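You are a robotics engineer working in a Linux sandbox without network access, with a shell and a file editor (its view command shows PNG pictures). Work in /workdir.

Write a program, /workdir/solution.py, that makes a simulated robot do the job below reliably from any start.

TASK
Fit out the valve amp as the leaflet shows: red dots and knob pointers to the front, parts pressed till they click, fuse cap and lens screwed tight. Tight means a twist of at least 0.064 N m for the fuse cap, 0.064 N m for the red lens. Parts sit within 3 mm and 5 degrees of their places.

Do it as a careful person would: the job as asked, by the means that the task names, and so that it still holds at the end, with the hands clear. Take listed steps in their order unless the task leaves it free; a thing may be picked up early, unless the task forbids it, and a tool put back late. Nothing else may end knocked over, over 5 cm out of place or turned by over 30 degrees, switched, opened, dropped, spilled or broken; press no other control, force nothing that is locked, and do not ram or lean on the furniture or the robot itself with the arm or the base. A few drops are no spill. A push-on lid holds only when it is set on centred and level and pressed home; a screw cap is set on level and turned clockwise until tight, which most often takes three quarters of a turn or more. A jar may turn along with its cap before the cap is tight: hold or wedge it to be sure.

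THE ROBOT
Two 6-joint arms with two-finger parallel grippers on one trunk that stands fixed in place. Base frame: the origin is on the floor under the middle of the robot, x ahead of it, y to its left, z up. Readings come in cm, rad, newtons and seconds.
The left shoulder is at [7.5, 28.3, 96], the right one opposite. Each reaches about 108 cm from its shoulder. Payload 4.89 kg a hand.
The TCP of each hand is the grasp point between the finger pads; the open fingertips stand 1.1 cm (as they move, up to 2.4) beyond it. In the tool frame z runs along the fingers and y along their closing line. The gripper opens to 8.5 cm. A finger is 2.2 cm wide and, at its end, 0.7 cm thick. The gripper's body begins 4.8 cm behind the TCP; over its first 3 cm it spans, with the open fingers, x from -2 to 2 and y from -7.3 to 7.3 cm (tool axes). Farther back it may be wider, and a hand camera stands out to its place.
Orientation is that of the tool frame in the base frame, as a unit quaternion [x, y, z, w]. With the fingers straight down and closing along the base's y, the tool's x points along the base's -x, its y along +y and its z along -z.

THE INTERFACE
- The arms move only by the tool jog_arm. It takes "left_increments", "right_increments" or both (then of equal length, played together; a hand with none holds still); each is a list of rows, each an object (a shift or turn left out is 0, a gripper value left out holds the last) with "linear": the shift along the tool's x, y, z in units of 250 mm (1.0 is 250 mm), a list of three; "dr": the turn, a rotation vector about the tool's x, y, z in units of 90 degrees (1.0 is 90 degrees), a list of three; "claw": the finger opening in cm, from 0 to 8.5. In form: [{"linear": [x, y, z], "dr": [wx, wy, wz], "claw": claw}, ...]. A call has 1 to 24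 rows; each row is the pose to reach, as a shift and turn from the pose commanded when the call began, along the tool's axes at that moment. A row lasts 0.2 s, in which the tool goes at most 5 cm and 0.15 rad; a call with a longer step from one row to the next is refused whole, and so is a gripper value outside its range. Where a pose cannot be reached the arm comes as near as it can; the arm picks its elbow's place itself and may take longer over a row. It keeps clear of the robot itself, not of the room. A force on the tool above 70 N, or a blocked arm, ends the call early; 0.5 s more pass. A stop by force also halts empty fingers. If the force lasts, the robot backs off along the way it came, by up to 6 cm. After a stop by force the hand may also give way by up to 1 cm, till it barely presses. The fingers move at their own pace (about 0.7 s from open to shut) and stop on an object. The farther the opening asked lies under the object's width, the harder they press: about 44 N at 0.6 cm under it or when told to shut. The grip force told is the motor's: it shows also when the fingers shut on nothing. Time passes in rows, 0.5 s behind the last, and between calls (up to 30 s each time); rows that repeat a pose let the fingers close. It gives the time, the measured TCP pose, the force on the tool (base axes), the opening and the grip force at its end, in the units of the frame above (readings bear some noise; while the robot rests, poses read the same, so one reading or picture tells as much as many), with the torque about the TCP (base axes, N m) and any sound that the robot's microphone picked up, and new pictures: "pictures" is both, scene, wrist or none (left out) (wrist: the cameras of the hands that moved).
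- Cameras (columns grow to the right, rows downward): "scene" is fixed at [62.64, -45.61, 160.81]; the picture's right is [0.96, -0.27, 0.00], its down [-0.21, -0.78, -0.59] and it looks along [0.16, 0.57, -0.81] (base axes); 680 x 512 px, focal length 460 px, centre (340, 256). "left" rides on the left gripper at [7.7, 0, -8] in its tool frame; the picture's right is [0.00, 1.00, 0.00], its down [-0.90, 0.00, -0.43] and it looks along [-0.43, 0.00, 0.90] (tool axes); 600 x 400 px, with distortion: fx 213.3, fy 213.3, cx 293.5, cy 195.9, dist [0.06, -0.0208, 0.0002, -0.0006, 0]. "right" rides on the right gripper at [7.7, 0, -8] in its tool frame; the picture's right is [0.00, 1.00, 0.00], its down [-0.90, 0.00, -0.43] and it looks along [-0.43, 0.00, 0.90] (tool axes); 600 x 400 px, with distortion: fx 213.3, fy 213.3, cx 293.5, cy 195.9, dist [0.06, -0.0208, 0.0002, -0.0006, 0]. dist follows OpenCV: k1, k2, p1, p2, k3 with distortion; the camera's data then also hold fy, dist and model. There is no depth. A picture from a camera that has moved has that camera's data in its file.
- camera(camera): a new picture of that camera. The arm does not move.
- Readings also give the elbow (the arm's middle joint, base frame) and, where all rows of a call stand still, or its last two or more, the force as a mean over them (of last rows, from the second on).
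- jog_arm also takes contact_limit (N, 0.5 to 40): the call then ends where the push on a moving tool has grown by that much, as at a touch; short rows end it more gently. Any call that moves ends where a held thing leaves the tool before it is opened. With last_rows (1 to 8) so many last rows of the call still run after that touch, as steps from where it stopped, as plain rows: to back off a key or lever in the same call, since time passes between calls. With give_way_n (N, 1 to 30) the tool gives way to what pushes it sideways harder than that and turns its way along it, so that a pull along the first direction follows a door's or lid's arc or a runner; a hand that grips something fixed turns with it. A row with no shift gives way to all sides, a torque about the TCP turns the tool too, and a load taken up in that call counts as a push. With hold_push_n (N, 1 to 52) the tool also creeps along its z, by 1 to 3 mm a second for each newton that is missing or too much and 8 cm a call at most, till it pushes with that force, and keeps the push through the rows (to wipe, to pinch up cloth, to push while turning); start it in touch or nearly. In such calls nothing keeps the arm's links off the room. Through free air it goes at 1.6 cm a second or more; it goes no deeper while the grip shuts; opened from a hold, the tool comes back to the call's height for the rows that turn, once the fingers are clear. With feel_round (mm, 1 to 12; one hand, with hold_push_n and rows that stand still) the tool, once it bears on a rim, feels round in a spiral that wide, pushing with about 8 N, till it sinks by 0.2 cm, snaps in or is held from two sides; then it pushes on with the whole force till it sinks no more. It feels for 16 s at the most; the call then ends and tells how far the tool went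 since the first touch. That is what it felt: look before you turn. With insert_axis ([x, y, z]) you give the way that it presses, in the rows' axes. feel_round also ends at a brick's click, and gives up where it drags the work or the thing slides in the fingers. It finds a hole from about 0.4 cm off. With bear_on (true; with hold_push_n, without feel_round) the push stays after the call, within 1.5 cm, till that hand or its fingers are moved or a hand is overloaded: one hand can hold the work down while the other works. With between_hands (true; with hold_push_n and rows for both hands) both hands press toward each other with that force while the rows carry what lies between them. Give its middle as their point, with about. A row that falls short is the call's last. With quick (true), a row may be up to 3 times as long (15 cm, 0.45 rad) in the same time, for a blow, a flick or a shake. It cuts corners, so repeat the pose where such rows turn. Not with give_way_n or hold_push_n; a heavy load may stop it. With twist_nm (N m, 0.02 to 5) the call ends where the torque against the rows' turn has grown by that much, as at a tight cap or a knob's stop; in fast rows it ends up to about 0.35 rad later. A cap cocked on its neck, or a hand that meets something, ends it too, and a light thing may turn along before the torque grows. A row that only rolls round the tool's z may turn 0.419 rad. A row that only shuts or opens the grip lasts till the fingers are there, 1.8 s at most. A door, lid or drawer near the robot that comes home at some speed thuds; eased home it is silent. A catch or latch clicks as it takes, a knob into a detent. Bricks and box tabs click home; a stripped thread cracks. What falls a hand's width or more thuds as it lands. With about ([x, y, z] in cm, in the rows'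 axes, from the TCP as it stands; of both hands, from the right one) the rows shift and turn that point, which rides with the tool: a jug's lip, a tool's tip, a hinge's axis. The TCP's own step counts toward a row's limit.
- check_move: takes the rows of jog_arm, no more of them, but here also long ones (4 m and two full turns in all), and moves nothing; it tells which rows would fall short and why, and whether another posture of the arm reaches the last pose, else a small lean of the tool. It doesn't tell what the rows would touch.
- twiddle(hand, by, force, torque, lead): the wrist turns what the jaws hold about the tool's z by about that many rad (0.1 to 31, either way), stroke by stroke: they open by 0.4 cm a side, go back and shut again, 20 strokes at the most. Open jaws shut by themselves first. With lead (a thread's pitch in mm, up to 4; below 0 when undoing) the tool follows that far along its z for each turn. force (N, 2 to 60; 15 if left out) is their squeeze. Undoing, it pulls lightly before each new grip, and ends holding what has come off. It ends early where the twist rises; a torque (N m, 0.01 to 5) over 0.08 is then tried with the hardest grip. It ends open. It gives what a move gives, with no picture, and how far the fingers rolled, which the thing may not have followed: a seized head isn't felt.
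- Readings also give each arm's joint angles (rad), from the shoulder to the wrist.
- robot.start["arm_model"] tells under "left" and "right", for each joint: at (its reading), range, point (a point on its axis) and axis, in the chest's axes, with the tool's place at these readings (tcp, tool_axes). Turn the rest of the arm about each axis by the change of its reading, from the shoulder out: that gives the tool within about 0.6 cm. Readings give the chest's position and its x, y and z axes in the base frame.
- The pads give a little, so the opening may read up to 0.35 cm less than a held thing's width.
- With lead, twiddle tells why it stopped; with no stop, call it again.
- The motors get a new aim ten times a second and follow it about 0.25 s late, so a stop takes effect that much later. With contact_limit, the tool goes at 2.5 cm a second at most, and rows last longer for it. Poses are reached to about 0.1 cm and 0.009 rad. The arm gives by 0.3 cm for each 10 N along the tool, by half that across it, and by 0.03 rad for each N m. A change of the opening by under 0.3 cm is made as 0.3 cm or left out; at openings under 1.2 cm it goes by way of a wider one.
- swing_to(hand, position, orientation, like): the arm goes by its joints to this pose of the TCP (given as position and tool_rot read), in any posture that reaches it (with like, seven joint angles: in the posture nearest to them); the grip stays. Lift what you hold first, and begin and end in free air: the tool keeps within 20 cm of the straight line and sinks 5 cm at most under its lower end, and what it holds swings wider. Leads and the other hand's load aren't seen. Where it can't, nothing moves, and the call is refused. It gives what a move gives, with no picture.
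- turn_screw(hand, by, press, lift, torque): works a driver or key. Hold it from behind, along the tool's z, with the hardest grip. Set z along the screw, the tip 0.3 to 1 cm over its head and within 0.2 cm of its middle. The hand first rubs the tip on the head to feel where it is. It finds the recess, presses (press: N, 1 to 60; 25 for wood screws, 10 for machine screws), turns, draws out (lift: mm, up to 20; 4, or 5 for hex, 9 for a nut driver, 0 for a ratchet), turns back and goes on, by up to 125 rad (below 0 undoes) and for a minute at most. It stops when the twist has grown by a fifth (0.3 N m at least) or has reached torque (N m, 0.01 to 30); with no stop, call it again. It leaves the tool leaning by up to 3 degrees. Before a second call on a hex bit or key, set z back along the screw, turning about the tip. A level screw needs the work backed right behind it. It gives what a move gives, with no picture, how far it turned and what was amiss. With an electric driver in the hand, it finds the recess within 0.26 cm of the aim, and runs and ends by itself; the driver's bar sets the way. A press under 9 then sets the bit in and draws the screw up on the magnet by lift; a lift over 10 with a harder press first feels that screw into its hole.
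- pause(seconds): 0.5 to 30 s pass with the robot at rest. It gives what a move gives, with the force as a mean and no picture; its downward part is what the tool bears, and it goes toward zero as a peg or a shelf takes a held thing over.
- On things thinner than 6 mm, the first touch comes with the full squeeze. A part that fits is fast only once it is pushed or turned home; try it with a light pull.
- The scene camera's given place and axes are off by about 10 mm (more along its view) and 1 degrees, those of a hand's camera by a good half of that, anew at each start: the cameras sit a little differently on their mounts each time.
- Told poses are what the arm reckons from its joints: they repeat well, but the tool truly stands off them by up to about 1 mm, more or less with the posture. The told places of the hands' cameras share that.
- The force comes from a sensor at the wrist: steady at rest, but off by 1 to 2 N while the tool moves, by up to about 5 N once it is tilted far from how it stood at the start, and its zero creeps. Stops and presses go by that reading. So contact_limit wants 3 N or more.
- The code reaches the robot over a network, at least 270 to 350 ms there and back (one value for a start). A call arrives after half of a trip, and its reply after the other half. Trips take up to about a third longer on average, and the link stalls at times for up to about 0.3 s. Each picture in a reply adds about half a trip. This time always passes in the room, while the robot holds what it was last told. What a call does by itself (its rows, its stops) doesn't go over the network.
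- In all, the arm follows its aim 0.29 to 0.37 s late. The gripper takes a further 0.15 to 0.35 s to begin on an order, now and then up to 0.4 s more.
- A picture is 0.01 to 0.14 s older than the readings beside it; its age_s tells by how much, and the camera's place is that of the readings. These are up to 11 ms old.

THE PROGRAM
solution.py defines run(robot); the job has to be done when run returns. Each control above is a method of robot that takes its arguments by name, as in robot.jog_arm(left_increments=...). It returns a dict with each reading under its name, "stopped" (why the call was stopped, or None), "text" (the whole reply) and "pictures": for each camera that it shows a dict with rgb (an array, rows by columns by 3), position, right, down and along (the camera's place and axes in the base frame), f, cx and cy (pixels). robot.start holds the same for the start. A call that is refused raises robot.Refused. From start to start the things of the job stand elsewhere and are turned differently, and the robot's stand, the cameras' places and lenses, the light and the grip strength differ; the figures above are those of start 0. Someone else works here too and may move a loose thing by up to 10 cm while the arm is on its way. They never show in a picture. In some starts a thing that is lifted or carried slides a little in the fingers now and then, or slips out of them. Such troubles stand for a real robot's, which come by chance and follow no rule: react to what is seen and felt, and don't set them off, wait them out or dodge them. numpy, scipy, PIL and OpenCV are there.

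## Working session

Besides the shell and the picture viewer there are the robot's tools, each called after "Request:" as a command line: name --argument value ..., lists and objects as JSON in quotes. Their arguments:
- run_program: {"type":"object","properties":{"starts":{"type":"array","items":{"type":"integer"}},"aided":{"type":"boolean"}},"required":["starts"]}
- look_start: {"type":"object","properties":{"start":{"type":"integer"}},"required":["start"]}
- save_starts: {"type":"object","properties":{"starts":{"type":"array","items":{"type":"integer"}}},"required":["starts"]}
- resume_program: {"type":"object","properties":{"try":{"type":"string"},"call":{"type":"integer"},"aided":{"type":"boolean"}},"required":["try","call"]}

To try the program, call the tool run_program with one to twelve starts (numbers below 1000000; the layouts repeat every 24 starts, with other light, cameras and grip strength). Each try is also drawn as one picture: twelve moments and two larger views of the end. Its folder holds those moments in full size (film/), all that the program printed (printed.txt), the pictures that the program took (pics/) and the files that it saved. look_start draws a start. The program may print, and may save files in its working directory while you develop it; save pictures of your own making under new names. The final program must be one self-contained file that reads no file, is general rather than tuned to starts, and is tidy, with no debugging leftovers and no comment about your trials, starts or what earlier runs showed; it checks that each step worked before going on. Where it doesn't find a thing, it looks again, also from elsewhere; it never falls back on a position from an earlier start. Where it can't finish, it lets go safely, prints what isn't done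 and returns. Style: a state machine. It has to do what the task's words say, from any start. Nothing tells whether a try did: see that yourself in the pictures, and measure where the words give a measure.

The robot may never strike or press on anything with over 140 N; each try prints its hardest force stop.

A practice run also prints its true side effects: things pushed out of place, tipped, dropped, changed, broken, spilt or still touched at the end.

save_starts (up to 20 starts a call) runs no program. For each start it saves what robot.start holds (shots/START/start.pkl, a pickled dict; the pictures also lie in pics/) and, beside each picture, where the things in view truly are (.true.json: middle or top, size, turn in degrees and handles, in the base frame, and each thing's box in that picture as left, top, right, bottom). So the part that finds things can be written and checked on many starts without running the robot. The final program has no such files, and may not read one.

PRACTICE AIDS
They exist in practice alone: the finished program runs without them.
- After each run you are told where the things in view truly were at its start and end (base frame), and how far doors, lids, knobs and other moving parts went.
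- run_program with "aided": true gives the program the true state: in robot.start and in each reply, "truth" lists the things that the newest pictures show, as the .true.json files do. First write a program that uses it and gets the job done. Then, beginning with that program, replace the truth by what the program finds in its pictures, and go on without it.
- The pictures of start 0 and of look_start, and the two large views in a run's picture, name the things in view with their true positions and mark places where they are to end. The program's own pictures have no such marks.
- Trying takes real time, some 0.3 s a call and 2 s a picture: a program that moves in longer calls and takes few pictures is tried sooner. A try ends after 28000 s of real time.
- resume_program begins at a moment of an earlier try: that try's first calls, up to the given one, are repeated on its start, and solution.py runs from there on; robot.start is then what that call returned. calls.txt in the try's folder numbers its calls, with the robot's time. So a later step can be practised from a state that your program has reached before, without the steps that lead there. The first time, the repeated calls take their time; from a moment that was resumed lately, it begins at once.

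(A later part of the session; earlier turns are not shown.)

```bash
cd /workdir && cat src/d_bench.py src/e_motion.py
```

```text
# ---------------------------------------------------------------- what is known of the bench

UPRIGHT, LYING, INVERTED, IN_HOLE = range(4)
CELL, CORNER, CELLS = 0.25, np.array([-26.0, -56.0]), (232, 464)
FAINT, PLAIN = 0.17, 0.34


@dataclass(eq=False)
class Part:
    """A part with its pose. `spot` tells how it rests (see `resting`), `merit` how well it was
    seen there, and `marked` whether the pose's x axis is known to point at its dot or pointer."""
    kind: Kind
    pose: np.ndarray
    spot: np.ndarray = None
    merit: float = 0.0
    marked: bool = False

    @property
    def stance(self):
        return self.spot[3]

    @property
    def middle(self):
        return place(self.pose, [self.kind.height / 2 * UP])[0]

    @property
    def solid(self):
        return self.kind.solid.moved(self.pose)

    @property
    def balls(self):
        return place_balls(self.pose, self.kind.balls)

    def overlaps(self, other):
        depth = -min(clearance(self.balls, [other.solid]), clearance(other.balls, [self.solid]))
        return depth > min(0.5, self.kind.radius)


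@lru_cache(None)
def rest_map(radius, rolling):
    """How high a disc (or, if `rolling`, the lowest point of a ball) rests at each cell of the amp's frame."""
    if radius:
        cells = int(radius / CELL)
        away = CELL * np.hypot(*np.ogrid[-cells:cells + 1, -cells:cells + 1])
        bulge = (np.sqrt(np.maximum(radius ** 2 - away ** 2, 0)) - radius) * rolling
        return grey_dilation(rest_map(0, False), footprint=away <= radius, structure=bulge)
    points = vectors(*(CORNER[:, None, None] + CELL * np.indices(CELLS)), 0)
    heights = np.full(CELLS, TABLE, np.float32)
    for solid in AMP_SOLIDS + TRAY_SOLIDS:
        under = solid.distance(points + origin(solid.pose) * UP) <= 0
        heights[under] = np.maximum(heights[under], origin(solid.pose)[2] + solid.half[2])
    return heights


def level_at(points, radius=0, rolling=False):
    cells = np.clip((points[..., :2] - CORNER) / CELL, 0, np.array(CELLS) - 1)
    return sample(rest_map(radius, rolling), cells[..., ::-1])


def resting(kind, spots):
    """Poses, in the amp's frame, for spots: rows of x, y, heading, stance, extra height and extra pitch."""
    x, y, yaw, stance, rise, pitch = np.asarray(spots, float).T
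    centre, arm = vectors(x, y, 0), 0.3 * kind.height
    points = np.array([centre + offset * outward(yaw) for offset in (-arm, 0, arm)])
    rolled, below = level_at(points, kind.radius, True), level_at(centre)
    tail, middle, head = np.where(rolled > below + 2.5, below, rolled)
    slope = np.clip(np.degrees(np.arctan2(head - tail, 2 * arm)), -15, 15) * (middle < (head + tail) / 2 + 0.3)
    foot = level_at(centre + kind.radius * outward(yaw + 90)) if kind is CAGE else level_at(centre, 0.4)
    if kind.holes:
        foot[stance == IN_HOLE] = kind.holes[0][2]
    z = np.where(stance == LYING, np.maximum(middle, (head + tail) / 2) + kind.radius, foot + kind.height / 2)
    tip = np.select([stance == LYING, stance == INVERTED], [90 - slope, 180]) + pitch
    return shift(x, y, z + rise) @ turn("z", yaw) @ turn("y", tip) @ shift(z=-kind.height / 2)


def flipped(spot):
    """The same spot with the part's ends swapped."""
    x, y, yaw, stance, rise, pitch = spot
    if stance == LYING:
        return np.array([x, y, yaw + 180, stance, rise, -pitch])
    return np.array([x, y, yaw, {UPRIGHT: INVERTED, INVERTED: UPRIGHT, IN_HOLE: IN_HOLE}[stance], rise, pitch])


def hole_spots(kind):
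    return np.reshape([(x, y, 180, IN_HOLE, 0, 0) for x, y, _ in kind.holes], (-1, 6))


class Bench:
    """The amp, the leaflet and the parts, as far as they are known. Fitted parts are in the amp's frame."""

    def __init__(self):
        self.amp, self.leaflet, self.surveyed = None, None, False
        self.loose, self.fitted = [], []

    def solids(self, but=None):
        solids = [solid.moved(self.amp) for solid in AMP_SOLIDS + TRAY_SOLIDS + [part.solid for part in self.fitted]]
        return solids + [part.solid for part in self.loose if part is not but] + [self.leaflet] * bool(self.leaflet)

    def obstacles(self, but=None):
        guards = [WALL] + [LEAFLET_ZONE] * (not self.leaflet) + [CLUTTER_ZONE] * (not self.surveyed)
        return self.solids(but) + [solid.moved(self.amp) for solid in guards]

    def evidence(self, views, but=None):
        solids = self.solids(but)
        return [Evidence(view, solids) for view in views]

    def missing(self, kind):
        return len(kind.seats) - sum(part.kind is kind for part in self.loose + self.fitted)

    def parts_at(self, kind, spots, merits=None):
        merits = np.zeros(len(spots)) if merits is None else merits
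        return [Part(kind, *values) for values in zip(self.amp @ resting(kind, spots), spots, merits)]

    def seat(self, kind, place_on_amp):
        """The part as it is to sit, with its mark to the front."""
        return Part(kind, self.amp @ shift(*place_on_amp) @ turn("z", 90 if kind is CAGE else 180))

    def rise(self, part, but=None):
        """How far the part has to go straight up to be clear of what is around it."""
        rises = np.arange(12, 1.9, -0.25)
        room = clearance(place_balls(shift(z=rises) @ part.pose, part.kind.balls), self.solids(but))
        return rises[np.minimum.accumulate(room) > 0.9].min(initial=rises[0])

    def stands(self, kind, stance, but=None):
        """Free places on the tray or the amp where a part can be set down, the roomiest first."""
        others = [part.solid for part in self.loose if part is not but]
        if stance == UPRIGHT and kind.holes:
            holes = self.parts_at(kind, hole_spots(kind))
            return [part for part in holes if clearance(part.balls, others) > 0.4]
        headings = (0, 90) if stance == LYING or kind is CAGE else (180,)
        spots = vectors(*grid(np.arange(-11, 11.1, 0.5), np.arange(-38, 39), headings), stance, 0, 0)
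        balls = place_balls(resting(kind, spots), kind.balls)
        flat = level_at(balls, 0.5 if kind is CAGE else 0.9).max(1) - level_at(balls).min(1) < 0.05
        spots, balls = spots[flat], balls[flat]
        balls[..., :3] = place(self.amp, balls[..., :3])
        room = np.minimum(clearance(balls, others, 4), clearance(balls + [0, 0, 4, 0], self.solids(but), 4))
        chosen = []
        for i in np.argsort(0.02 * spots[:, 0] - room):
            alike = spots[chosen][spots[chosen, 2] == spots[i, 2]]
            if room[i] > 1.2 and not (length(alike[:, :2] - spots[i, :2]) < 7).any():
                chosen.append(i)
        spots = spots[chosen[:12]]
        return self.parts_at(kind, np.r_[spots, spots + [0, 0, 180, 0, 0, 0]] if stance == LYING else spots)

    def find_leaflet(self, views):
        def poses(rows):
            return self.amp @ shift(rows[:, 0], rows[:, 1], TABLE) @ turn("z", 90 + rows[:, 2]) @ turn("x", rows[:, 3])

        evidence = self.evidence(views)
        rows = vectors(*grid(np.arange(13, 32), np.arange(-12, 16), np.arange(-24, 25, 3)), 30)
        rows = rows[np.argsort(-judge(LEAFLET, poses(rows), evidence, 4))[:10]]
        rows, merits = climb(lambda rows: judge(LEAFLET, poses(rows), evidence, 2), rows, [0.5, 0.5, 1.5, 2])
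        if merits.max() > PLAIN:
            self.leaflet = box((-21.3, 21.3), (-2, 0.3), (0, 30)).moved(poses(rows)[merits.argmax()])

    def likely_spots(self, kind, evidence, near):
        """A grid of ways that the part may stand or lie, where the pictures show its colour and some edge."""
        step = float(np.clip(0.45 * kind.radius, 0.25, 1))
        x, y = grid(np.arange(-22, 27, step), np.arange(-52, 59, step))
        floor = place(self.amp, vectors(x, y, TABLE + 3))
        wanted = self.leaflet.distance(floor) > 1 if self.leaflet else np.ones(len(x), bool)
        if near is not None:
            wanted &= length((floor - near)[:, :2]) < 14
        x, y = x[wanted], y[wanted]
        paints = set(kind.look.table[1]) - {"edge"}
        ways = [(UPRIGHT, range(0, 180, 10))] if kind is CAGE else [
            (UPRIGHT, [0]), (INVERTED, [0]), (LYING, range(0, 360, 15 if kind.height > 3 else 30))]
        spots = [hole_spots(kind)]
        for stance, headings in ways:
            middles = place(self.amp @ resting(kind, vectors(x, y, 0, stance, 0, 0)), [kind.height / 2 * UP])[:, 0]
            votes = np.zeros((3, len(x)))
            for one in evidence:
                pixels = one.view.project(middles)
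                colour = np.max([sample(one.view.map(paint, 1.5), pixels) for paint in paints], 0)
                votes += np.array([np.ones(len(x)), colour, sample(one.view.busy, pixels)]) * (
                    one.shows(middles, pixels) / length(middles - one.view.eye) ** 2)
            likely = np.flatnonzero((votes[1] > -0.25 * votes[0]) & (votes[2] > 0.3 * votes[0]))
            index, yaw = grid(likely, headings)
            spots.append(vectors(x[index.astype(int)], y[index.astype(int)], yaw, stance, 0, 0))
        return np.concatenate(spots)

    def refine(self, kind, spots, evidence):
        """Let the spots move to where the pictures fit best; gives parts, best first."""
        lying = spots[:, 3] == LYING
        swings = (lying | (kind is CAGE)) * 18 / max(kind.height, 2)
        free = vectors(0.25, 0.25, swings, 0, 0.08 * lying + 0.03, 0.7 * swings * lying)[:, None]
        free *= np.clip(kind.radius, 0.6, 1.3) * np.where(spots[:, 3] == IN_HOLE, 0.4, 1)[:, None, None]

        def merit(rows, blur):
            doubt = 0.03 * (rows[:, 4] / 0.3) ** 2 + 0.02 * (rows[:, 5] / 8) ** 2
            return judge(kind, self.amp @ resting(kind, rows), evidence, blur) - np.minimum(doubt, 0.03 + 0.15 * doubt)

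        spots = climb(lambda rows: merit(rows, 1.5), spots, 1.2 * free, 3, 24)[0]
        spots, merits = climb(lambda rows: merit(rows, 0), spots, 0.4 * free, 4, 32)
        return sorted(self.parts_at(kind, spots, merits), key=lambda part: -part.merit)

    def search(self, kind, views, near=None):
        """Places where a part of this kind may be, best first: in its holes, then anywhere or near a point."""
        evidence = self.evidence(views)
        if kind.holes:
            yield from (part for part in self.refine(kind, hole_spots(kind), evidence) if part.merit > FAINT)
        spots = self.likely_spots(kind, evidence, near)
        if not len(spots):
            return
        for stride, keep in ((5, 3000), (1, 600)):
            spots = spots[np.argsort(-judge(kind, self.amp @ resting(kind, spots), evidence, 2.5, stride))[:keep]]
        chosen = spots[:1]
        for spot in spots:
            alike = chosen[(chosen[:, 3] == spot[3]) & (np.abs(wrap(chosen[:, 2] - spot[2])) < 50)]
            if len(chosen) < 36 and not (length(alike[:, :2] - spot[:2]) < kind.radius).any():
                chosen = np.r_[chosen, [spot]]
        yield from (part for part in self.refine(kind, chosen, evidence) if part.merit > FAINT)

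    def polish(self, part, views):
        """The part as these views show it at about its spot, whichever way round that is."""
        kind, evidence = part.kind, self.evidence(views, part)
        along = np.r_[outward(part.spot[2])[:2], 0, 0, 0, 0] * (part.stance == LYING) * min(0.1 * kind.height, 0.7)
        spots = np.array([part.spot + step * along for step in (-2, -1, 0, 0, 1, 2)])
        ways = [self.refine(kind, spots, evidence)[0]]
        if part.stance != IN_HOLE and kind not in (CAGE, FUSE):
            ways += self.refine(kind, np.array([flipped(spot) for spot in spots]), evidence)[:1]
        return max(ways, key=lambda way: way.merit + (0.3 * bore_shows(kind, way.pose, evidence) if kind.bore else 0))

    def vanished(self, views):
        """The loose parts that these views should show well, but don't."""
        gone = []
        for part in self.loose:
            close = [view for view in views if length(view.eye - part.middle) < 30]
            balls = part.balls[:, :3]
            evidence = [one for one in self.evidence(close, part) if one.shows(balls + 0.3 * UP).mean() > 0.6]
            if len(evidence) > 1 and part.kind is not FUSE and judge(part.kind, part.pose[None], evidence, 1.5)[0] < 0.08:
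                gone.append(part)
        return gone


# ---------------------------------------------------------------- moving the arms

class Setback(Exception):
    """A step did not work; the state machine decides how to go on."""


class Rig:
    """The robot with its newest readings, and what each hand holds."""

    def __init__(self, robot, bench):
        self.robot, self.bench, self.readings = robot, bench, dict(robot.start)
        self.cameras = {name: Camera() for name in ("scene", *SIDE)}
        self.held, self.parked = dict.fromkeys(SIDE), set()

    def tool(self, hand):
        return pose_of(Rotation.from_quat(self.readings[hand + "_tool_rot"]).as_matrix(),
                       self.readings[hand + "_position"])

    def gap(self, hand):
        return round(float(np.clip(self.readings[hand + "_finger_gap"], 0, WIDE_OPEN)), 1)

    def force(self, hand):
        return np.array(self.readings[hand + "_wrist_force"])

    def call(self, control, **arguments):
        try:
            reply = getattr(self.robot, control)(**arguments)
        except self.robot.Refused as refusal:
            raise Setback(f"{control} was refused: {refusal}")
        self.readings.update(reply)
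        return reply

    def view(self, name, picture=None):
        picture = picture or self.call("camera", camera=name)["pictures"][name]
        screens = [solid.moved(self.tool(hand)) for hand in SIDE for solid in gripper_solids(self.gap(hand))]
        return View(picture, self.cameras[name], screens)

    def jog(self, hand, poses, claw=None, **options):
        """Go through these tool poses, a row each, till a call is stopped."""
        for first in range(0, len(poses), 24):
            steps = inverse(self.tool(hand)) @ poses[first:first + 24]
            turns = Rotation.from_matrix(steps[:, :3, :3]).as_rotvec()
            rows = [{"linear": (origin(step) / 25).tolist(), "dr": (by / (np.pi / 2)).tolist()}
                    for step, by in zip(steps, turns)]
            if claw is not None:
                rows = [dict(row, claw=float(claw)) for row in rows]
            reply = self.call("jog_arm", **{hand + "_increments": rows}, **options)
            if reply["stopped"]:
                break
        return reply

    def grip(self, hand, claw):
        return self.call("jog_arm", **{hand + "_increments": [{"claw": float(claw)}]})

    def follow(self, hand, path, step, claw=None, **options):
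        """Follow a finely drawn path, easing in and out, at `step` cm a row."""
        change = inverse(path[:-1]) @ path[1:]
        turns = Rotation.from_matrix(change[:, :3, :3]).magnitude()
        progress = np.r_[0, np.cumsum(np.maximum(length(origin(change)) / step, turns / 0.125))]
        total = progress[-1]
        rows = int(total + 1.5) + 1
        pace = np.minimum(np.minimum(np.arange(1, rows + 1), np.arange(rows, 0, -1)), 2)
        at = np.interp(np.cumsum(pace) / pace.sum() * total, progress, np.arange(len(path)))
        below = np.minimum(at.astype(int), len(change) - 1)
        poses = path[below] @ part_way(change[below], at - below)
        return self.jog(hand, poses, claw, **options)

    def slide(self, hand, goal, step=1.0, claw=None, **options):
        """Go straight to the goal."""
        start = self.tool(hand)
        return self.follow(hand, start @ part_way(inverse(start) @ goal, np.linspace(0, 1, 9)), step, claw, **options)

    def settle(self, hand, goal):
        for _ in range(2):
            miss = inverse(self.tool(hand)) @ goal
            if length(origin(miss)) < 0.04 and Rotation.from_matrix(miss[:3, :3]).magnitude() < 0.004:
                return
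            self.slide(hand, goal)

    def balls(self, hand, gap=None):
        """Balls that cover the gripper and what it holds, in the tool's frame."""
        balls, held = gripper_balls(self.gap(hand) if gap is None else gap), self.held[hand]
        return np.concatenate([balls, place_balls(held.pose, held.kind.balls)]) if held else balls

    def body(self, hand):
        """Balls that cover a whole arm where it is now."""
        tool = self.tool(hand)
        return np.concatenate([place_balls(tool, self.balls(hand)), arm_at(hand, posture_for(hand, tool)[0])[1]])

    def route(self, hand, goal, claw=None):
        """The shortest of a family of arches to the goal that keeps clear of everything."""
        start, end = posture_for(hand, np.array([self.tool(hand), goal]))[0]
        balls = self.balls(hand) if claw is None else np.concatenate([self.balls(hand), gripper_balls(claw)])
        solids, other = self.bench.obstacles(), self.body(OTHER[hand])
        t = np.linspace(0, 1, 41)[:, None]
        blend = t ** 3 * (10 - 15 * t + 6 * t * t)
        best = (-np.inf, None)
        arches = sorted(product((0, 3, 6, 10, 15, 21, 28), (0, 6, 14, 24)), key=lambda arch: arch[0] + 1.5 * arch[1])
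        for lift, back in [(None, 0), *arches]:
            postures = start + blend * (end - start)
            if lift is not None:
                top = max(start[2], end[2]) + lift
                postures[:, 2] += (1 - t[:, 0] ** 5 - (1 - t[:, 0]) ** 5) * (top - postures[:, 2])
                postures[:, 1] -= back * np.sin(np.pi * t[:, 0]) ** 2
            limit = max(REACH - 1.5, length(start[1:3]), length(end[1:3]))
            postures[:, 1] = np.clip(postures[:, 1], 22, np.sqrt(limit ** 2 - postures[:, 2] ** 2))
            path, arm = arm_at(hand, postures)
            moving = np.concatenate([place_balls(path, balls), arm], 1)
            room = np.minimum(clearance(moving, solids), gap_between(moving, other) - 1)
            gone = np.r_[0, np.cumsum(length(np.diff(origin(path), axis=0)))]
            wanted = np.minimum(np.minimum(room[0] + 0.2 * gone, room[-1] + 0.2 * (gone[-1] - gone)) - 0.15, 2.2)
            best = max(best, ((room - wanted).min(), path), key=lambda option: option[0])
            if best[0] >= 0:
                break
        if best[0] < -0.7:
            raise Setback(f"no clear way for the {hand} arm")
        return best[1]

    def travel(self, hand, goal, claw=None):
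        """Go to the goal through free air, with the other arm out of the way."""
        self.park(OTHER[hand])
        self.parked.discard(hand)
        self.fly(hand, goal, claw)

    def fly(self, hand, goal, claw=None):
        cramped = claw and clearance(place_balls(self.tool(hand), gripper_balls(claw)), self.bench.obstacles()) < 1
        path = self.route(hand, goal, None if cramped else claw)
        reply = self.follow(hand, path, 2.6 if self.held[hand] else 4.0, None if cramped else claw)
        if reply["stopped"] or length(origin(self.tool(hand)) - origin(goal)) > 1.5:
            raise Setback(f"the {hand} arm did not get through: {reply['stopped']}")
        if cramped:
            self.grip(hand, claw)

    def park(self, hand):
        """Draw the arm back, out of the other's way."""
        if hand in self.parked:
            return
        middle = heading(origin(self.bench.amp) - shoulder(hand))
        swing, far, high = grid(np.arange(-10, 51, 10), (42, 50), (104, 112))
        tools = (shift(*shoulder(hand)[:2], high) @ turn("z", middle + SIDE[hand] * swing) @ shift(far)
                 @ turn("z", 180) @ POINTING_DOWN)
        posture, slack = posture_for(hand, tools)
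        moving = np.concatenate([place_balls(tools, self.balls(hand)), arm_at(hand, posture)[1]], 1)
        room = clearance(moving, self.bench.obstacles(), cap=5)
        self.fly(hand, tools[np.argmax(10 * room + np.minimum(slack, 5) - 0.2 * np.abs(swing - 30) - 0.1 * (far + high))])
        self.parked.add(hand)

    def viewpoints(self, hand, target, toward, distance, roll=None):
        """Tool poses, best first, whose camera sees the target from about `toward` and `distance`."""
        count = 2500
        spread = RANDOM.uniform(0, 1, (count, 1)) ** 2
        ways = unit(unit(toward) + 0.7 * spread * RANDOM.normal(size=(count, 3)))
        far = distance * (1 + 1.2 * spread[:, 0] * RANDOM.uniform(0, 1, count))
        sight = turn("y", -RANDOM.uniform(12, 28, count)) @ turn("x", RANDOM.uniform(-10, 10, count))
        tools = aimed(target + ways * far[:, None], -ways, RANDOM.normal(size=(count, 3)))
        tools = tools @ inverse(sight) @ shift(*-CAMERA_IN_TOOL)
        posture, slack = posture_for(hand, tools)
        now = posture_for(hand, self.tool(hand))[0]
        cost = (angle(ways, toward) / 12 + 5 * np.log(far / distance) + angle(axis_of(tools, "z"), -UP) / 50
                + 0.5 * np.abs(posture - now)[:, 3:].sum(1))
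        if roll is not None:
            cost += angle(axis_of(tools, "x")[:, :2], roll[:2]) / 20
        solids = self.bench.obstacles()
        for solid in self.bench.solids():
            cost += 4 * (solid.depth(target, ways.astype(np.float32)) < far)
        best = np.flatnonzero(slack > 1.5)
        best = best[np.argsort(cost[best])[:400]]
        moving = np.concatenate([place_balls(tools[best], self.balls(hand, WIDE_OPEN)),
                                 arm_at(hand, posture[best])[1]], 1)
        high = (moving[..., 2] - moving[..., 3]).min(1) > PLATE_HEIGHT + TABLE + 7
        return tools[best[high & (clearance(moving, solids) > 1.5) & (gap_between(moving, self.body(OTHER[hand])) > 3)]]

    def look(self, hand, target, toward, distance, roll=None):
        """A picture of the target, or None if the hand can't get one."""
        self.park(OTHER[hand])
        for tool in self.viewpoints(hand, target, toward, distance, roll)[:3]:
            try:
                self.route(hand, tool, WIDE_OPEN)
            except Setback:
                continue
            self.travel(hand, tool, WIDE_OPEN)
            return self.still_view(hand)

    def still_view(self, hand):
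        self.call("jog_arm", **{hand + "_increments": [{}]})
        return self.view(hand)

    def lower(self, hand, depth):
        """Go straight down till something is touched, or by this depth."""
        return self.slide(hand, shift(z=-depth) @ self.tool(hand), 0.5, contact_limit=4.5)

    def push(self, hand, force):
        """Press straight down, feeling round for the hole."""
        down = -UP @ self.tool(hand)[:3, :3]
        slant = {"insert_axis": down.tolist()} if down[2] < 0.995 else {}
        return self.call("jog_arm", **{hand + "_increments": [{}] * 8}, hold_push_n=force, feel_round=4, **slant)


def part_way(step, share):
    """A share of a step: its shift along a straight line, its turn about a fixed axis."""
    turns = Rotation.from_matrix(step[..., :3, :3]).as_rotvec()
    return pose_of(spin(turns * share[:, None])[:, :3, :3], origin(step) * share[:, None])
```

```bash
cd /workdir && cat src/f_planning.py
```

```text
# ---------------------------------------------------------------- planning grasps

BACK_OFF, SET_DOWN_COST = 5.0, 3.0


@dataclass
class Plan:
    """One move of a part: `grasp` is the tool's pose in the part's frame, `target` where the part goes,
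    and `width` what the fingers are to close on."""
    cost: float
    hand: str = None
    grasp: np.ndarray = None
    target: Part = None
    width: float = None


@lru_cache(None)
def turns_of(kind):
    """The angles about its axis at which a part can be gripped: the cage and a knob only by their flats."""
    return np.arange(0, 360, 180) if kind is CAGE else np.arange(15, 360, 30) if kind is KNOB else np.arange(0, 360, 15)


@lru_cache(None)
def grips_of(kind):
    """The ways to pinch a part across its axis: tool poses by grip and turn, and each grip's tilt and cost."""
    tilts = [0, 180] + [sign * tilt for sign in (-1, 1) for tilt in (15, 30, 38, 45, 53, 60, 75, 90, 105, 120, 135)]
    heights = np.linspace(kind.body[0] + 0.25, kind.body[1] - 0.25, int(np.clip(np.ptp(kind.body) / 0.6, 3, 7)))
    offsets = np.linspace(-6, 6, 7) if kind is CAGE else [0]
    tilt, height, bite, offset = grid(tilts, heights, (0.25, 0.6, 1.0, 1.4), offsets)
    tip = fingertip(kind.width)
    grips = shift(offset, 0, height) @ turn("y", tilt) @ POINTING_DOWN @ shift(z=bite - tip)
    axis = vectors(offset[:, None], 0, np.linspace(*kind.body, 60))
    x, _, z = np.moveaxis((axis - origin(grips)[:, None]) @ grips[:, :3, :3], -1, 0)
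    touching = (np.abs(x) < 1.05) & (z < tip - 0.1) & (z > tip - 3.6)
    contact = touching.mean(1) * np.ptp(kind.body)
    room = clearance(place_balls(grips, gripper_balls(kind.width + 0.8)), [kind.solid])
    good = (contact > min(1.0, 0.5 * np.ptp(kind.body))) & (room > 0.3)
    cost = np.maximum(2.4 - contact, 0) + 0.12 * np.abs(offset) + 0.15 / bite
    return turn("z", turns_of(kind)) @ grips[good, None], tilt[good], cost[good]


class Planner:
    """Chooses hands, grasps and, where a part can't go to its seat in one move, places to set it down."""

    def __init__(self, bench):
        self.bench, self.hands, self.boldness = bench, list(SIDE), 0.0

    def strain(self, hand, gap, tools, rise, solids, least=0.08):
        """How awkward it is to come to, and go from, each of these tool poses; infinite where it can't be done."""
        cost = np.full(tools.shape[:-2], np.inf)
        lean = angle(axis_of(tools, "z"), -UP)
        these = np.flatnonzero(lean < 63)
        tools = tools.reshape(-1, 4, 4)[these]
        postures, slack = posture_for(hand, np.array([tools, tools @ shift(z=-BACK_OFF), shift(z=rise) @ tools]))
        slack, balls = slack.min(0), gripper_balls(gap)
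        good = np.flatnonzero(slack > 0.7)
        close = clearance(place_balls(tools[good], balls), solids, 1) - least
        good, close = good[close > 0], close[close > 0]
        ways = [shift(z=up) @ tools[good] for up in np.arange(0.8, rise, 1.6)]
        ways += [tools[good] @ shift(z=-back) for back in (1.5, 3.2, BACK_OFF)]
        room = clearance(place_balls(np.array(ways), balls), solids, 1).min(0)
        room = np.minimum(room, clearance(arm_at(hand, postures[0, good])[1], solids, 2) - 1) - least
        cost.flat[these[good]] = np.where(room > 0, (lean.flat[these[good]] / 30) ** 2 + 1.5 / slack[good]
                                          + 0.15 / (close + 0.08) + 0.3 / (np.abs(room) + 0.08), np.inf)
        return cost

    def strains(self, part, but, wanted=None):
        """The strain by hand, grip and turn for a part that rests, or is to rest, like this."""
        grasps, _, base = grips_of(part.kind)
        solids, rise = self.bench.obstacles(but), self.bench.rise(part, but)
        costs = np.full((len(self.hands),) + grasps.shape[:2], np.inf)
        for i, hand in enumerate(self.hands):
            these = np.s_[:] if wanted is None else wanted[i]
            costs[i, these] = self.strain(hand, part.kind.width + 0.6, part.pose @ grasps[these], rise, solids)
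        return costs + base[:, None] / 2 + self.boldness * RANDOM.uniform(size=costs.shape)

    def at_seat(self, seat, but):
        """Strains at the seat, for grips that can press or screw and that show the hand's camera the dot."""
        kind, tilt = seat.kind, grips_of(seat.kind)[1]
        steep = np.abs(tilt) <= (0 if kind in SCREWED else 45)
        costs = self.strains(seat, but, [steep] * len(self.hands)) + (tilt[:, None] / 30) ** 2
        if kind.mark and kind is not KNOB:
            away = np.abs(wrap(turns_of(kind)))
            costs += np.where(away <= 45, (away / 40) ** 2, np.inf) + 1.0 * (tilt[:, None] < 0)
        return costs

    def move(self, part, source, target, there, same_turn=False):
        """The cheapest move to the target; the part is turned about its axis as suits the arm, unless `same_turn`."""
        kind = part.kind
        costs = source + (there if same_turn else there.min(2, keepdims=True))
        hand, grip, start = np.unravel_index(costs.argmin(), costs.shape)
        turned = turns_of(kind)[start if same_turn else there[hand, grip].argmin()] - turns_of(kind)[start]
        target = replace(target, pose=target.pose @ turn("z", turned))
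        return Plan(costs.min(), self.hands[hand], grips_of(kind)[0][grip, start], target, kind.width)

    def plan(self, part, seat):
        """The first move of the cheapest way to bring the part to its seat."""
        kind = part.kind
        source, onward = self.strains(part, part), self.at_seat(seat, part)
        best = self.move(part, source, seat, onward, True) if part.marked else (
            Plan(np.inf) if kind.mark else self.move(part, source, seat, onward))
        onward = onward.min(2)
        for moves, stance in enumerate((UPRIGHT,) if kind is CAGE else (UPRIGHT, LYING, LYING), 1):
            if best.cost < (moves + 1) * SET_DOWN_COST or np.isinf(source.min()):
                break
            wanted = np.isfinite(source.min(2)) | np.isfinite(onward) | (stance == UPRIGHT)
            nearer = onward
            for stand in self.bench.stands(kind, stance, part):
                there = self.strains(stand, part, wanted)
                there += (there.min(2) + onward).min() + SET_DOWN_COST + stand_cost(stand)
                nearer = np.minimum(nearer, there.min(2))
                option = self.move(part, source, stand, there, part.marked and stance == UPRIGHT)
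                if option.cost < best.cost and length(stand.middle - part.middle) + abs(stand.stance - part.stance) > 1:
                    best = option
            onward = nearer
        return best

    def rescue(self, part):
        """A move that frees a part from a tight place, by a grip with little room or from end to end."""
        kind, solids, rise = part.kind, self.bench.obstacles(part), self.bench.rise(part, part)

        def across(rows):
            return (turn("z", 180 * rows[:, 0]) @ shift(z=np.mean(kind.body) + rows[:, 1] * np.ptp(kind.body) / 2)
                    @ turn("y", 150 * rows[:, 2]) @ POINTING_DOWN @ shift(z=0.65 + 0.35 * rows[:, 3] - fingertip(kind.width)))

        def endwise(rows):
            return (shift(z=kind.height / 2) @ turn("z", 180 * rows[:, 0]) @ turn("x", 90)
                    @ turn("z", 180 * (rows[:, 2] > 0)) @ turn("y", 90)
                    @ shift(0.25 * kind.radius * rows[:, 1], 0, 0.5 + 0.4 * rows[:, 3] - fingertip(kind.height)))

        best, flat_ended = Plan(np.inf), kind.body == (0, kind.height)
        for hand, (grasps, width) in product(self.hands, [(across, kind.width)] + [(endwise, kind.height)] * flat_ended):
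            def merit(rows):
                rows = np.clip(rows, -1, 1)
                return 0.5 * rows[:, 3] - self.strain(hand, width + 0.5, part.pose @ grasps(rows), rise, solids, -0.15)

            rows = RANDOM.uniform(-1, 1, (60000, 4))
            rows, merits = climb(merit, rows[np.argsort(-merit(rows))[:6]], 0.05)
            if -merits.max() < best.cost:
                grasp = grasps(np.clip(rows, -1, 1))[merits.argmax()]
                plan = self.put_aside(hand, Part(kind, inverse(grasp)), width, part)
                best = min(best, replace(plan, cost=plan.cost / 2 - merits.max()), key=lambda plan: plan.cost)
        return best

    def put_aside(self, hand, held, width, but=None):
        """The easiest place to set down a part as the hand holds it."""
        kind, grasp, best = held.kind, inverse(held.pose), Plan(np.inf)
        for stance in (UPRIGHT,) if kind is CAGE else (UPRIGHT, LYING):
            for stand in self.bench.stands(kind, stance, but):
                poses = stand.pose @ turn("z", np.arange(0, 360, 180 if kind is CAGE else 10))
                costs = self.strain(hand, width + 0.6, poses @ grasp, self.bench.rise(stand, but), self.bench.obstacles(but))
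                costs += stance * SET_DOWN_COST + stand_cost(stand) + self.boldness * RANDOM.uniform()
                if costs.min() < best.cost:
                    best = Plan(costs.min(), hand, grasp, replace(stand, pose=poses[costs.argmin()]), width)
        return best

    def opening(self, width, tool, but=None):
        """How far to open the fingers around a part: they stay as far from other things as from it."""
        for margin in (0.9, 0.7, 0.55, 0.42):
            balls = place_balls(shift(z=margin) @ tool, gripper_balls(width + 2 * margin))
            if clearance(balls, self.bench.obstacles(but)) > 0.7 * margin:
                return width + 2 * margin
        return width + 0.55


def stand_cost(stand):
    """A part that is set down up on the amp could fall off it."""
    return 0.3 * max(stand.pose[2, 3] - PLATE_HEIGHT + 3, 0) * (stand.kind is not CAGE)
```

```bash
cd /workdir && cat src/g_fitter.py
```

```text
# ---------------------------------------------------------------- the job

# A look is a point on the bench, the way from it to the camera (both in the amp's frame) and the distance.
DOT_LOOKS = [((0, 4, 0), (-0.5, 0.1, 1), 24), ((0, 4, 0), (-0.3, 0.55, 1), 20), ((0, 4, 0), (-0.45, -0.35, 1), 20),
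             ((0, -2, 0), (-0.2, 0, 1), 18), ((0, 7, 0), (-0.7, 0, 1), 18)]
DOT_ROLLS = (0, -75, 75, 40, -40)
BENCH_LOOKS = [((0, 30, -4), (-0.8, -0.1, 1), 27), ((2, 30, -4), (0, 0, 1), 28), ((2, 44, -5), (-0.1, -0.2, 1), 27),
               ((-4, 44, -5), (-0.6, 0, 1), 27), ((-14, 28, -5), (-0.3, 0, 1), 27),
               ((0, -26, -4), (-0.8, 0.1, 1), 27), ((0, -26, -4), (0, 0, 1), 28), ((12, -26, -5), (-0.3, 0.2, 1), 27),
               ((12, -34, -5), (-0.3, -0.5, 1), 27), ((-6, -40, -5), (-0.3, -0.2, 1), 27)]
SETBACKS_PER_PART, CLEAR_MARK, TIGHT = 10, 0.13, 0.085


class Fitter:
    """The state machine: each state is a method that does one step, checks it and returns the next state."""

    def __init__(self, robot):
        self.bench = Bench()
        self.rig, self.planner = Rig(robot, self.bench), Planner(self.bench)
        self.jobs = [(kind, seat) for kind in ORDER for seat in kind.seats]
        self.start_views = [self.rig.view(name, picture) for name, picture in robot.start["pictures"].items()]
        self.views, self.wrong_amps, self.mistaken = [], [], []
        self.hand = self.part = self.plan = self.last_seen = self.sightings = None
        self.setbacks = self.searches = self.moves = 0

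    def run(self):
        state = self.find_amp
        while state:
            try:
                state = state()
            except Setback as setback:
                print(f"{state.__name__}: {setback}")
                self.setbacks += 1
                self.planner.boldness = 0.7 * self.setbacks
                state = self.recover if self.setbacks < SETBACKS_PER_PART else self.give_up

    @property
    def seat(self):
        return self.bench.seat(*self.jobs[0])

    @property
    def held(self):
        """The held part in the base frame."""
        held = self.rig.held[self.hand]
        return replace(held, pose=self.rig.tool(self.hand) @ held.pose)

    def nearest_hand(self, point):
        return min(self.planner.hands, key=lambda hand: length(point - shoulder(hand)))

    def look_at_bench(self, hand, point, way, distance, roll=0):
        amp = self.bench.amp
        return self.rig.look(hand, place(amp, [point])[0], amp[:3, :3] @ way, distance,
                             axis_of(amp @ turn("z", 180 + roll), "x"))

    # ------------------------------------------------------------ states: finding things

    def find_amp(self):
        """Find the amp, and calibrate both hands' cameras on its red dots."""
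        bench, sightings, hands = self.bench, [], []
        bench.amp = guess_amp(self.start_views, self.wrong_amps)
        if bench.amp is None:
            return self.give_up
        for hand in sorted(SIDE, key=lambda hand: length(origin(bench.amp) - shoulder(hand))):
            found = []
            for (point, way, distance), roll in zip(DOT_LOOKS, DOT_ROLLS):
                view = len(found) < 3 and self.look_at_bench(
                    hand, point, np.multiply(way, [1, SIDE[hand], 1]), distance, roll * SIDE[hand])
                dots, pixels = match_dots(view, bench.amp, bench.solids(), 4.5) if view else ([], [])
                if len(dots) >= 5:
                    found.append((view, dots, pixels))
                    bench.amp = adjust(bench.amp, sightings + found, [self.rig.cameras[name] for name in hands + [hand]])
            if len(found) >= 2:
                sightings, hands = sightings + found, hands + [hand]
                self.rig.cameras[hand].grey = tray_grey([view for view, _, _ in found], bench.amp, bench.solids())
        if not hands:
            self.wrong_amps.append(bench.amp)
            self.start_views = [self.rig.view("scene"), *self.start_views]
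            raise Setback("the amp is not where it seemed to be")
        self.planner.hands, self.sightings = hands, sightings
        return self.survey

    def survey(self):
        """Look over the whole bench, each time from somewhat different places."""
        bench, views = self.bench, []
        looks = [(self.nearest_hand(place(bench.amp, [point])[0]), point, way, distance)
                 for point, way, distance in BENCH_LOOKS]
        for hand, point, way, distance in sorted(looks, key=lambda look: look[0] in self.rig.parked):
            other = min(self.searches, 1) * RANDOM.normal(size=(2, 3)) * [1, 1, 0]
            views.append(self.look_at_bench(hand, point + 5 * other[0], way + 0.3 * other[1], distance))
        self.views, self.last_seen, self.mistaken = [view for view in views if view], None, []
        if self.sightings:
            self.views += [view for view, _, _ in self.sightings]
            sightings = [(view, *match_dots(view, bench.amp, bench.solids(), 0.6)) for view in self.views]
            bench.amp = adjust(bench.amp, [one for one in sightings if len(one[1]) >= 3],
                               [self.rig.cameras[hand] for hand in self.planner.hands])
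            for view in self.views:
                view.relocate()
            self.sightings = None
        if not bench.leaflet:
            bench.find_leaflet(self.views)
        return self.take_stock

    def look_around(self):
        """Look, from several sides, around the place where a part was last seen."""
        middle = place(inverse(self.bench.amp), [self.last_seen])[0] * [1, 1, 0] + [0, 0, FOAM]
        hand, ways = self.nearest_hand(self.last_seen), outward(np.array([180, 100, 260, 0]) + RANDOM.uniform(-30, 30))
        views = [self.look_at_bench(hand, middle + 3 * way, 0.45 * way + UP, 24) for way in ways]
        self.views, self.mistaken = [view for view in views if view], []
        return self.take_stock

    def take_stock(self):
        """Find every part that is still to be fitted, and look closely at the doubtful ones."""
        bench, doubtful = self.bench, []
        for kind in [kind for kind in PLAINEST_FIRST if bench.missing(kind)]:
            for part in bench.search(kind, self.views, self.last_seen):
                if not any(part.overlaps(other) for other in bench.loose + [p for p in self.mistaken if p.kind is kind]):
                    bench.loose.append(bench.polish(part, self.views))
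                    if part.stance != IN_HOLE and part.merit < PLAIN:
                        doubtful.append(bench.loose[-1])
                if not bench.missing(kind):
                    break
        if not any(map(bench.missing, ORDER)):
            bench.surveyed = True
        mistaken = [part for part in sorted(doubtful, key=lambda part: part.middle[1])
                    if not self.examine(self.nearest_hand(part.middle), part)]
        self.mistaken += mistaken
        if mistaken and len(self.mistaken) < 6:
            return self.take_stock
        if not any(map(bench.missing, ORDER)):
            self.searches = 0
            return self.choose
        self.searches += 1
        if self.searches <= 3:
            return self.look_around if self.last_seen is not None and self.searches == 1 else self.survey
        bench.surveyed, self.searches = True, 0
        if bench.missing(self.jobs[0][0]) == sum(kind is self.jobs[0][0] for kind, _ in self.jobs):
            raise Setback(f"can't find a {self.jobs[0][0].name}")
        return self.choose

    def examine(self, hand, part):
        """Take close pictures of a part and fit it anew. Gives the pictures, or none if the part isn't there."""
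        kind, lying = part.kind, part.stance == LYING
        front = heading(shoulder(hand) - part.middle)
        if lying:
            along = heading(axis_of(part.pose, "z"))
            sides = [along + np.clip(wrap(front - along), -25, 25), front,
                     along + 180 + np.clip(wrap(front - along - 180), -25, 25)]
        else:
            front = heading(-axis_of(self.bench.amp, "x"))
            sides = [front - 40, front + 40]
        distance = 13 + 0.8 * kind.height
        views = [self.rig.look(hand, part.middle, (0.3 if side == front else 0.8) * outward(side) + UP, distance)
                 for side in sides]
        views = [view for view in views if view]
        if not views:
            raise Setback(f"can't get a look at the {kind.name}")
        found = self.bench.polish(part, views)
        if found.merit < FAINT:
            self.bench.loose.remove(part)
            return []
        part.pose, part.spot, part.merit, part.marked = found.pose, found.spot, found.merit, False
        return views

    def read_mark(self, hand, part, views):
        """Find the dot or pointer of a standing part, going round it if need be."""
        front = heading(-axis_of(self.bench.amp, "x"))
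        for side in (0, 100, -100, 160, -160, None):
            degrees, clarity = find_mark(part.kind, part.pose, self.bench.evidence(views, part))
            if clarity > (0.3 if part.kind in (SMALL_VALVE, KNOB) else 0.18) or side is None:
                break
            views += filter(None, [self.rig.look(hand, part.middle, outward(front + side) + UP, 16)])
        if clarity < 0.06:
            raise Setback(f"can't see the mark on the {part.kind.name}")
        part.pose, part.marked = part.pose @ turn("z", degrees), True

    # ------------------------------------------------------------ states: moving a part

    def choose(self):
        """Choose the part, of the kind that is next, which is the easiest to pick up."""
        if not self.jobs:
            return self.finish
        parts = [part for part in self.bench.loose if part.kind is self.jobs[0][0]]
        if not parts:
            return self.survey
        strains = {part: self.planner.strains(part, part) for part in parts}
        self.part = self.part if self.part in parts and not self.setbacks else min(parts, key=lambda p: strains[p].min())
        direct = strains[self.part].min(2) + np.minimum(self.planner.at_seat(self.seat, self.part).min(2), 6)
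        self.hand = self.planner.hands[direct.min(1).argmin()] if np.isfinite(direct.min()) else self.nearest_hand(
            self.part.middle)
        return self.inspect

    def inspect(self):
        """Look closely at the part and at what lies around it, and plan its move."""
        part = self.part
        views = self.examine(self.hand, part)
        if not views:
            return self.lose(part)
        for other in self.bench.vanished(views):
            if other is not part and not self.examine(self.hand, other):
                return self.lose(other)
        if part.kind.mark and part.stance in (UPRIGHT, IN_HOLE):
            self.read_mark(self.hand, part, views)
        self.plan = self.planner.plan(part, self.seat)
        if np.isinf(self.plan.cost) or (self.setbacks > 2 and part.stance == LYING):
            self.plan = min(self.plan, self.planner.rescue(part), key=lambda plan: plan.cost)
        self.moves += 1
        if np.isinf(self.plan.cost) or self.moves > 8:
            raise Setback(f"no way to move the {part.kind.name}")
        self.hand, self.views = self.plan.hand, views
        return self.pick

    def lose(self, part):
        """A part is not where it was: look for it."""
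        print(f"the {part.kind.name} is no longer where it was")
        self.bench.loose = [other for other in self.bench.loose if other is not part]
        self.last_seen, self.searches = part.middle, 0
        return self.look_around

    def pick(self):
        rig, hand, part, plan = self.rig, self.hand, self.part, self.plan
        tool = part.pose @ plan.grasp
        opening = self.planner.opening(plan.width, tool, part)
        rig.travel(hand, tool @ shift(z=-BACK_OFF), opening)
        evidence = self.bench.evidence([rig.still_view(hand)], part)
        if evidence[0].shows(part.balls[:, :3]).mean() > 0.5 and judge(part.kind, part.pose[None], evidence, 1.5)[0] < 0.05:
            raise Setback(f"the {part.kind.name} does not show at its place")
        reply = rig.slide(hand, tool, 0.5, contact_limit=7)
        short = length(origin(rig.tool(hand)) - origin(tool))
        if short < 0.35:
            if not reply["stopped"]:
                rig.settle(hand, tool)
            rig.grip(hand, max(plan.width - 0.8, 0))
            if abs(rig.readings[hand + "_finger_gap"] - plan.width) < 0.3 + 0.04 * plan.width:
                return self.lift
            rig.grip(hand, opening)
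        rig.slide(hand, tool @ shift(z=-BACK_OFF))
        raise Setback(f"missed the {part.kind.name}" if short < 0.35 else f"touched something at the {part.kind.name}")

    def lift(self):
        rig, hand, part = self.rig, self.hand, self.part
        rise = self.bench.rise(part, part)
        self.bench.loose.remove(part)
        rig.held[hand] = replace(part, pose=inverse(self.plan.grasp))
        rig.slide(hand, shift(z=rise) @ rig.tool(hand), 0.8)
        self.check_hold()
        return self.carry

    def check_hold(self):
        if self.rig.readings[self.hand + "_finger_gap"] < self.plan.width - 0.3 - 0.04 * self.plan.width:
            raise Setback(f"the {self.held.kind.name} has slipped out")

    def above_target(self):
        """The tool's pose that holds the part over its target."""
        target = self.plan.target
        return shift(z=self.bench.rise(target)) @ target.pose @ inverse(self.rig.held[self.hand].pose)

    def carry(self):
        self.rig.travel(self.hand, self.above_target())
        self.check_hold()
        return self.line_up

    def line_up(self):
        """See how the part sits in the fingers and where the amp is, and correct for both."""
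        rig, hand, target = self.rig, self.hand, self.plan.target
        to_seat, view = target.spot is None, rig.still_view(self.hand)
        seen = self.see_held(view, to_seat)
        dots, pixels = match_dots(view, self.bench.amp, self.bench.solids() + [self.held.solid], 1.2)
        if len(dots) >= 3:
            amp = adjust(self.bench.amp, [(view, dots, pixels)])
            if length(place(amp, dots) - place(self.bench.amp, dots)).mean() > 0.15:
                target.pose, self.bench.amp = amp @ inverse(self.bench.amp) @ target.pose, amp
        tool = target.pose @ inverse(rig.held[hand].pose)
        strain = self.planner.strain(hand, self.plan.width + 0.5, tool[None], self.bench.rise(target),
                                     self.bench.obstacles(), -0.1)
        if np.isinf(strain[0]) or (to_seat and not seen):
            raise Setback(f"the {target.kind.name} does not sit right in the fingers")
        rig.slide(hand, self.above_target())
        rig.settle(hand, self.above_target())
        return self.insert if to_seat else self.set_down

    def see_held(self, view, with_mark):
        """Fit the held part to the hand's picture; tells whether it, and its mark if asked, showed."""
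        held, tool = self.rig.held[self.hand], self.rig.tool(self.hand)
        kind, evidence, pads = held.kind, [Evidence(view, [])], shift(z=1.2)

        def poses(rows):
            return tool @ shift(*rows[:, :3].T) @ pads @ turn("y", rows[:, 3]) @ inverse(pads) @ held.pose

        def merit(rows, blur):
            doubt = ((rows / [0.25, 0.25, 0.3, 3]) ** 2).sum(1)
            return judge(kind, poses(rows), evidence, blur) - 0.02 * np.log1p(doubt)

        rows = vectors(*grid(np.arange(-1.2, 1.3, 0.2), [0], np.arange(-2, 2.1, 0.25), range(-24, 25, 6)))
        rows = np.r_[rows[np.argsort(-merit(rows, 2))[:6]], np.zeros((2, 4))]
        rows = climb(lambda rows: merit(rows, 1), rows, [0.1, 0.08, 0.1, 2], 3)[0]
        rows, merits = climb(lambda rows: merit(rows, 0), rows, [0.04, 0.03, 0.04, 1], 4)
        slipped = merits.max() > merits[-2:].max() + 0.05
        row = rows[merits.argmax() if slipped else len(rows) - 2 + merits[-2:].argmax()]
        pose = poses(row[None])[0]
        if slipped:
            print(f"the {kind.name} has shifted in the fingers")
            held.pose = inverse(tool) @ poses(row[None] * [1, 0, 1, 1])[0]
        if with_mark and kind.mark:
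            degrees, clarity = find_mark(kind, pose, evidence)
            if clarity < CLEAR_MARK:
                return False
            held.pose = held.pose @ turn("z", degrees)
        return merits.max() > 0.08

    def height_over_target(self):
        return self.held.pose[2, 3] - self.plan.target.pose[2, 3]

    def descend(self, near_enough):
        """Lower the part onto its target, feeling for the way in where it catches; gives the sounds heard."""
        sounds = ""
        for _ in range(3):
            sounds += str(self.rig.lower(self.hand, self.height_over_target() + 0.4).get("heard"))
            self.check_hold()
            if self.height_over_target() < near_enough:
                return sounds
            sounds += str(self.rig.push(self.hand, 8).get("heard"))
        if self.height_over_target() >= near_enough:
            raise Setback(f"the {self.held.kind.name} catches {self.height_over_target():.1f} cm over its place")
        return sounds

    def set_down(self):
        self.descend(0.5)
        self.part = replace(self.plan.target, merit=PLAIN)
        self.let_go()
        self.bench.loose.append(self.part)
        return self.choose

    def let_go(self):
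        rig, hand = self.rig, self.hand
        rig.grip(hand, self.planner.opening(self.plan.width, rig.tool(hand)))
        rig.held[hand] = None
        rig.slide(hand, rig.tool(hand) @ shift(z=-BACK_OFF), 0.8)

    def insert(self):
        kind = self.held.kind
        if kind in SCREWED:
            self.descend(1.3)
            return self.screw
        sounds = self.descend(1.4)
        for force in (12,) if kind is FUSE else (32, 42, 52):
            if "snap" not in sounds:
                sounds += str(self.rig.push(self.hand, force).get("heard"))
        if ("snap" not in sounds and kind is not FUSE) or self.height_over_target() > 0.4:
            raise Setback(f"the {kind.name} did not go home")
        return self.release

    def screw(self):
        """Turn the part clockwise, stroke by stroke, till it is tight."""
        rig, hand, kind = self.rig, self.hand, self.held.kind
        rolls = np.arange(-180, 181, 3)
        tools = rig.tool(hand) @ turn("z", rolls)
        free = posture_for(hand, tools)[1] > 0.7
        for depth in (0, self.height_over_target()):
            free &= clearance(place_balls(shift(z=0.5 - depth) @ tools, gripper_balls(kind.width + 0.9)),
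                              self.bench.obstacles()) > 0.35
        first = max(rolls[~free & (rolls < 0)].max(initial=-183) + 3, -90)
        last = min(rolls[~free & (rolls > 0)].min(initial=183) - 3, 90)
        centre, roll, turned = rig.tool(hand), 0, 0
        while turned < 2500 and last - first > 15:
            reply = rig.jog(hand, centre @ turn("z", np.linspace(roll, last, int((last - roll) / 6) + 2)[1:]),
                            twist_nm=TIGHT, hold_push_n=3)
            twist, turned = rig.readings[hand + "_moment"][2], turned + last - roll
            centre[:3, 3] = origin(rig.tool(hand)) + 0.008 * rig.force(hand) * [1, 1, 0]
            rig.grip(hand, kind.width + 0.9)
            twist -= rig.readings[hand + "_moment"][2]
            if reply["stopped"] and twist > TIGHT - 0.012 and self.height_over_target() < 0.4:
                return self.release
            roll = first
            rig.slide(hand, centre @ turn("z", roll))
            rig.grip(hand, kind.width - 0.4)
            self.check_hold()
        raise Setback(f"the {kind.name} does not get tight")

    def release(self):
        kind, seat = self.jobs.pop(0)
        print(f"{kind.name} fitted")
        self.let_go()
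        self.bench.fitted.append(Part(kind, inverse(self.bench.amp) @ self.bench.seat(kind, seat).pose))
        self.setbacks = self.moves = self.planner.boldness = 0
        return self.choose

    # ------------------------------------------------------------ states: setbacks and the end

    def recover(self):
        """After a setback: put aside what is held, or look for what was dropped, and start the part anew."""
        rig, hand = self.rig, self.hand
        if self.bench.amp is None or any(self.bench.amp is wrong for wrong in self.wrong_amps):
            return self.find_amp
        if not (hand and rig.held[hand]):
            return self.choose
        held = self.held
        rig.slide(hand, shift(z=self.bench.rise(held)) @ rig.tool(hand), 0.8)
        try:
            self.check_hold()
        except Setback:
            rig.held[hand] = None
            return self.lose(held)
        self.see_held(rig.still_view(hand), False)
        plan = self.planner.put_aside(hand, rig.held[hand], self.plan.width)
        if np.isinf(plan.cost):
            raise Setback(f"no place to put down the {held.kind.name}")
        self.plan = plan
        return self.carry

    def give_up(self):
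        print("not done:", ", ".join(kind.name for kind, _ in self.jobs))
        self.jobs = []
        if self.hand and self.rig.held[self.hand]:
            with suppress(Setback):
                self.rig.lower(self.hand, self.held.middle[2] - PLATE_HEIGHT - TABLE)
                self.let_go()
        return self.finish

    def finish(self):
        for hand in sorted(SIDE, key=lambda hand: hand != self.hand) if self.bench.amp is not None else ():
            with suppress(Setback):
                self.rig.park(hand)


def run(robot):
    Fitter(robot).run()
```

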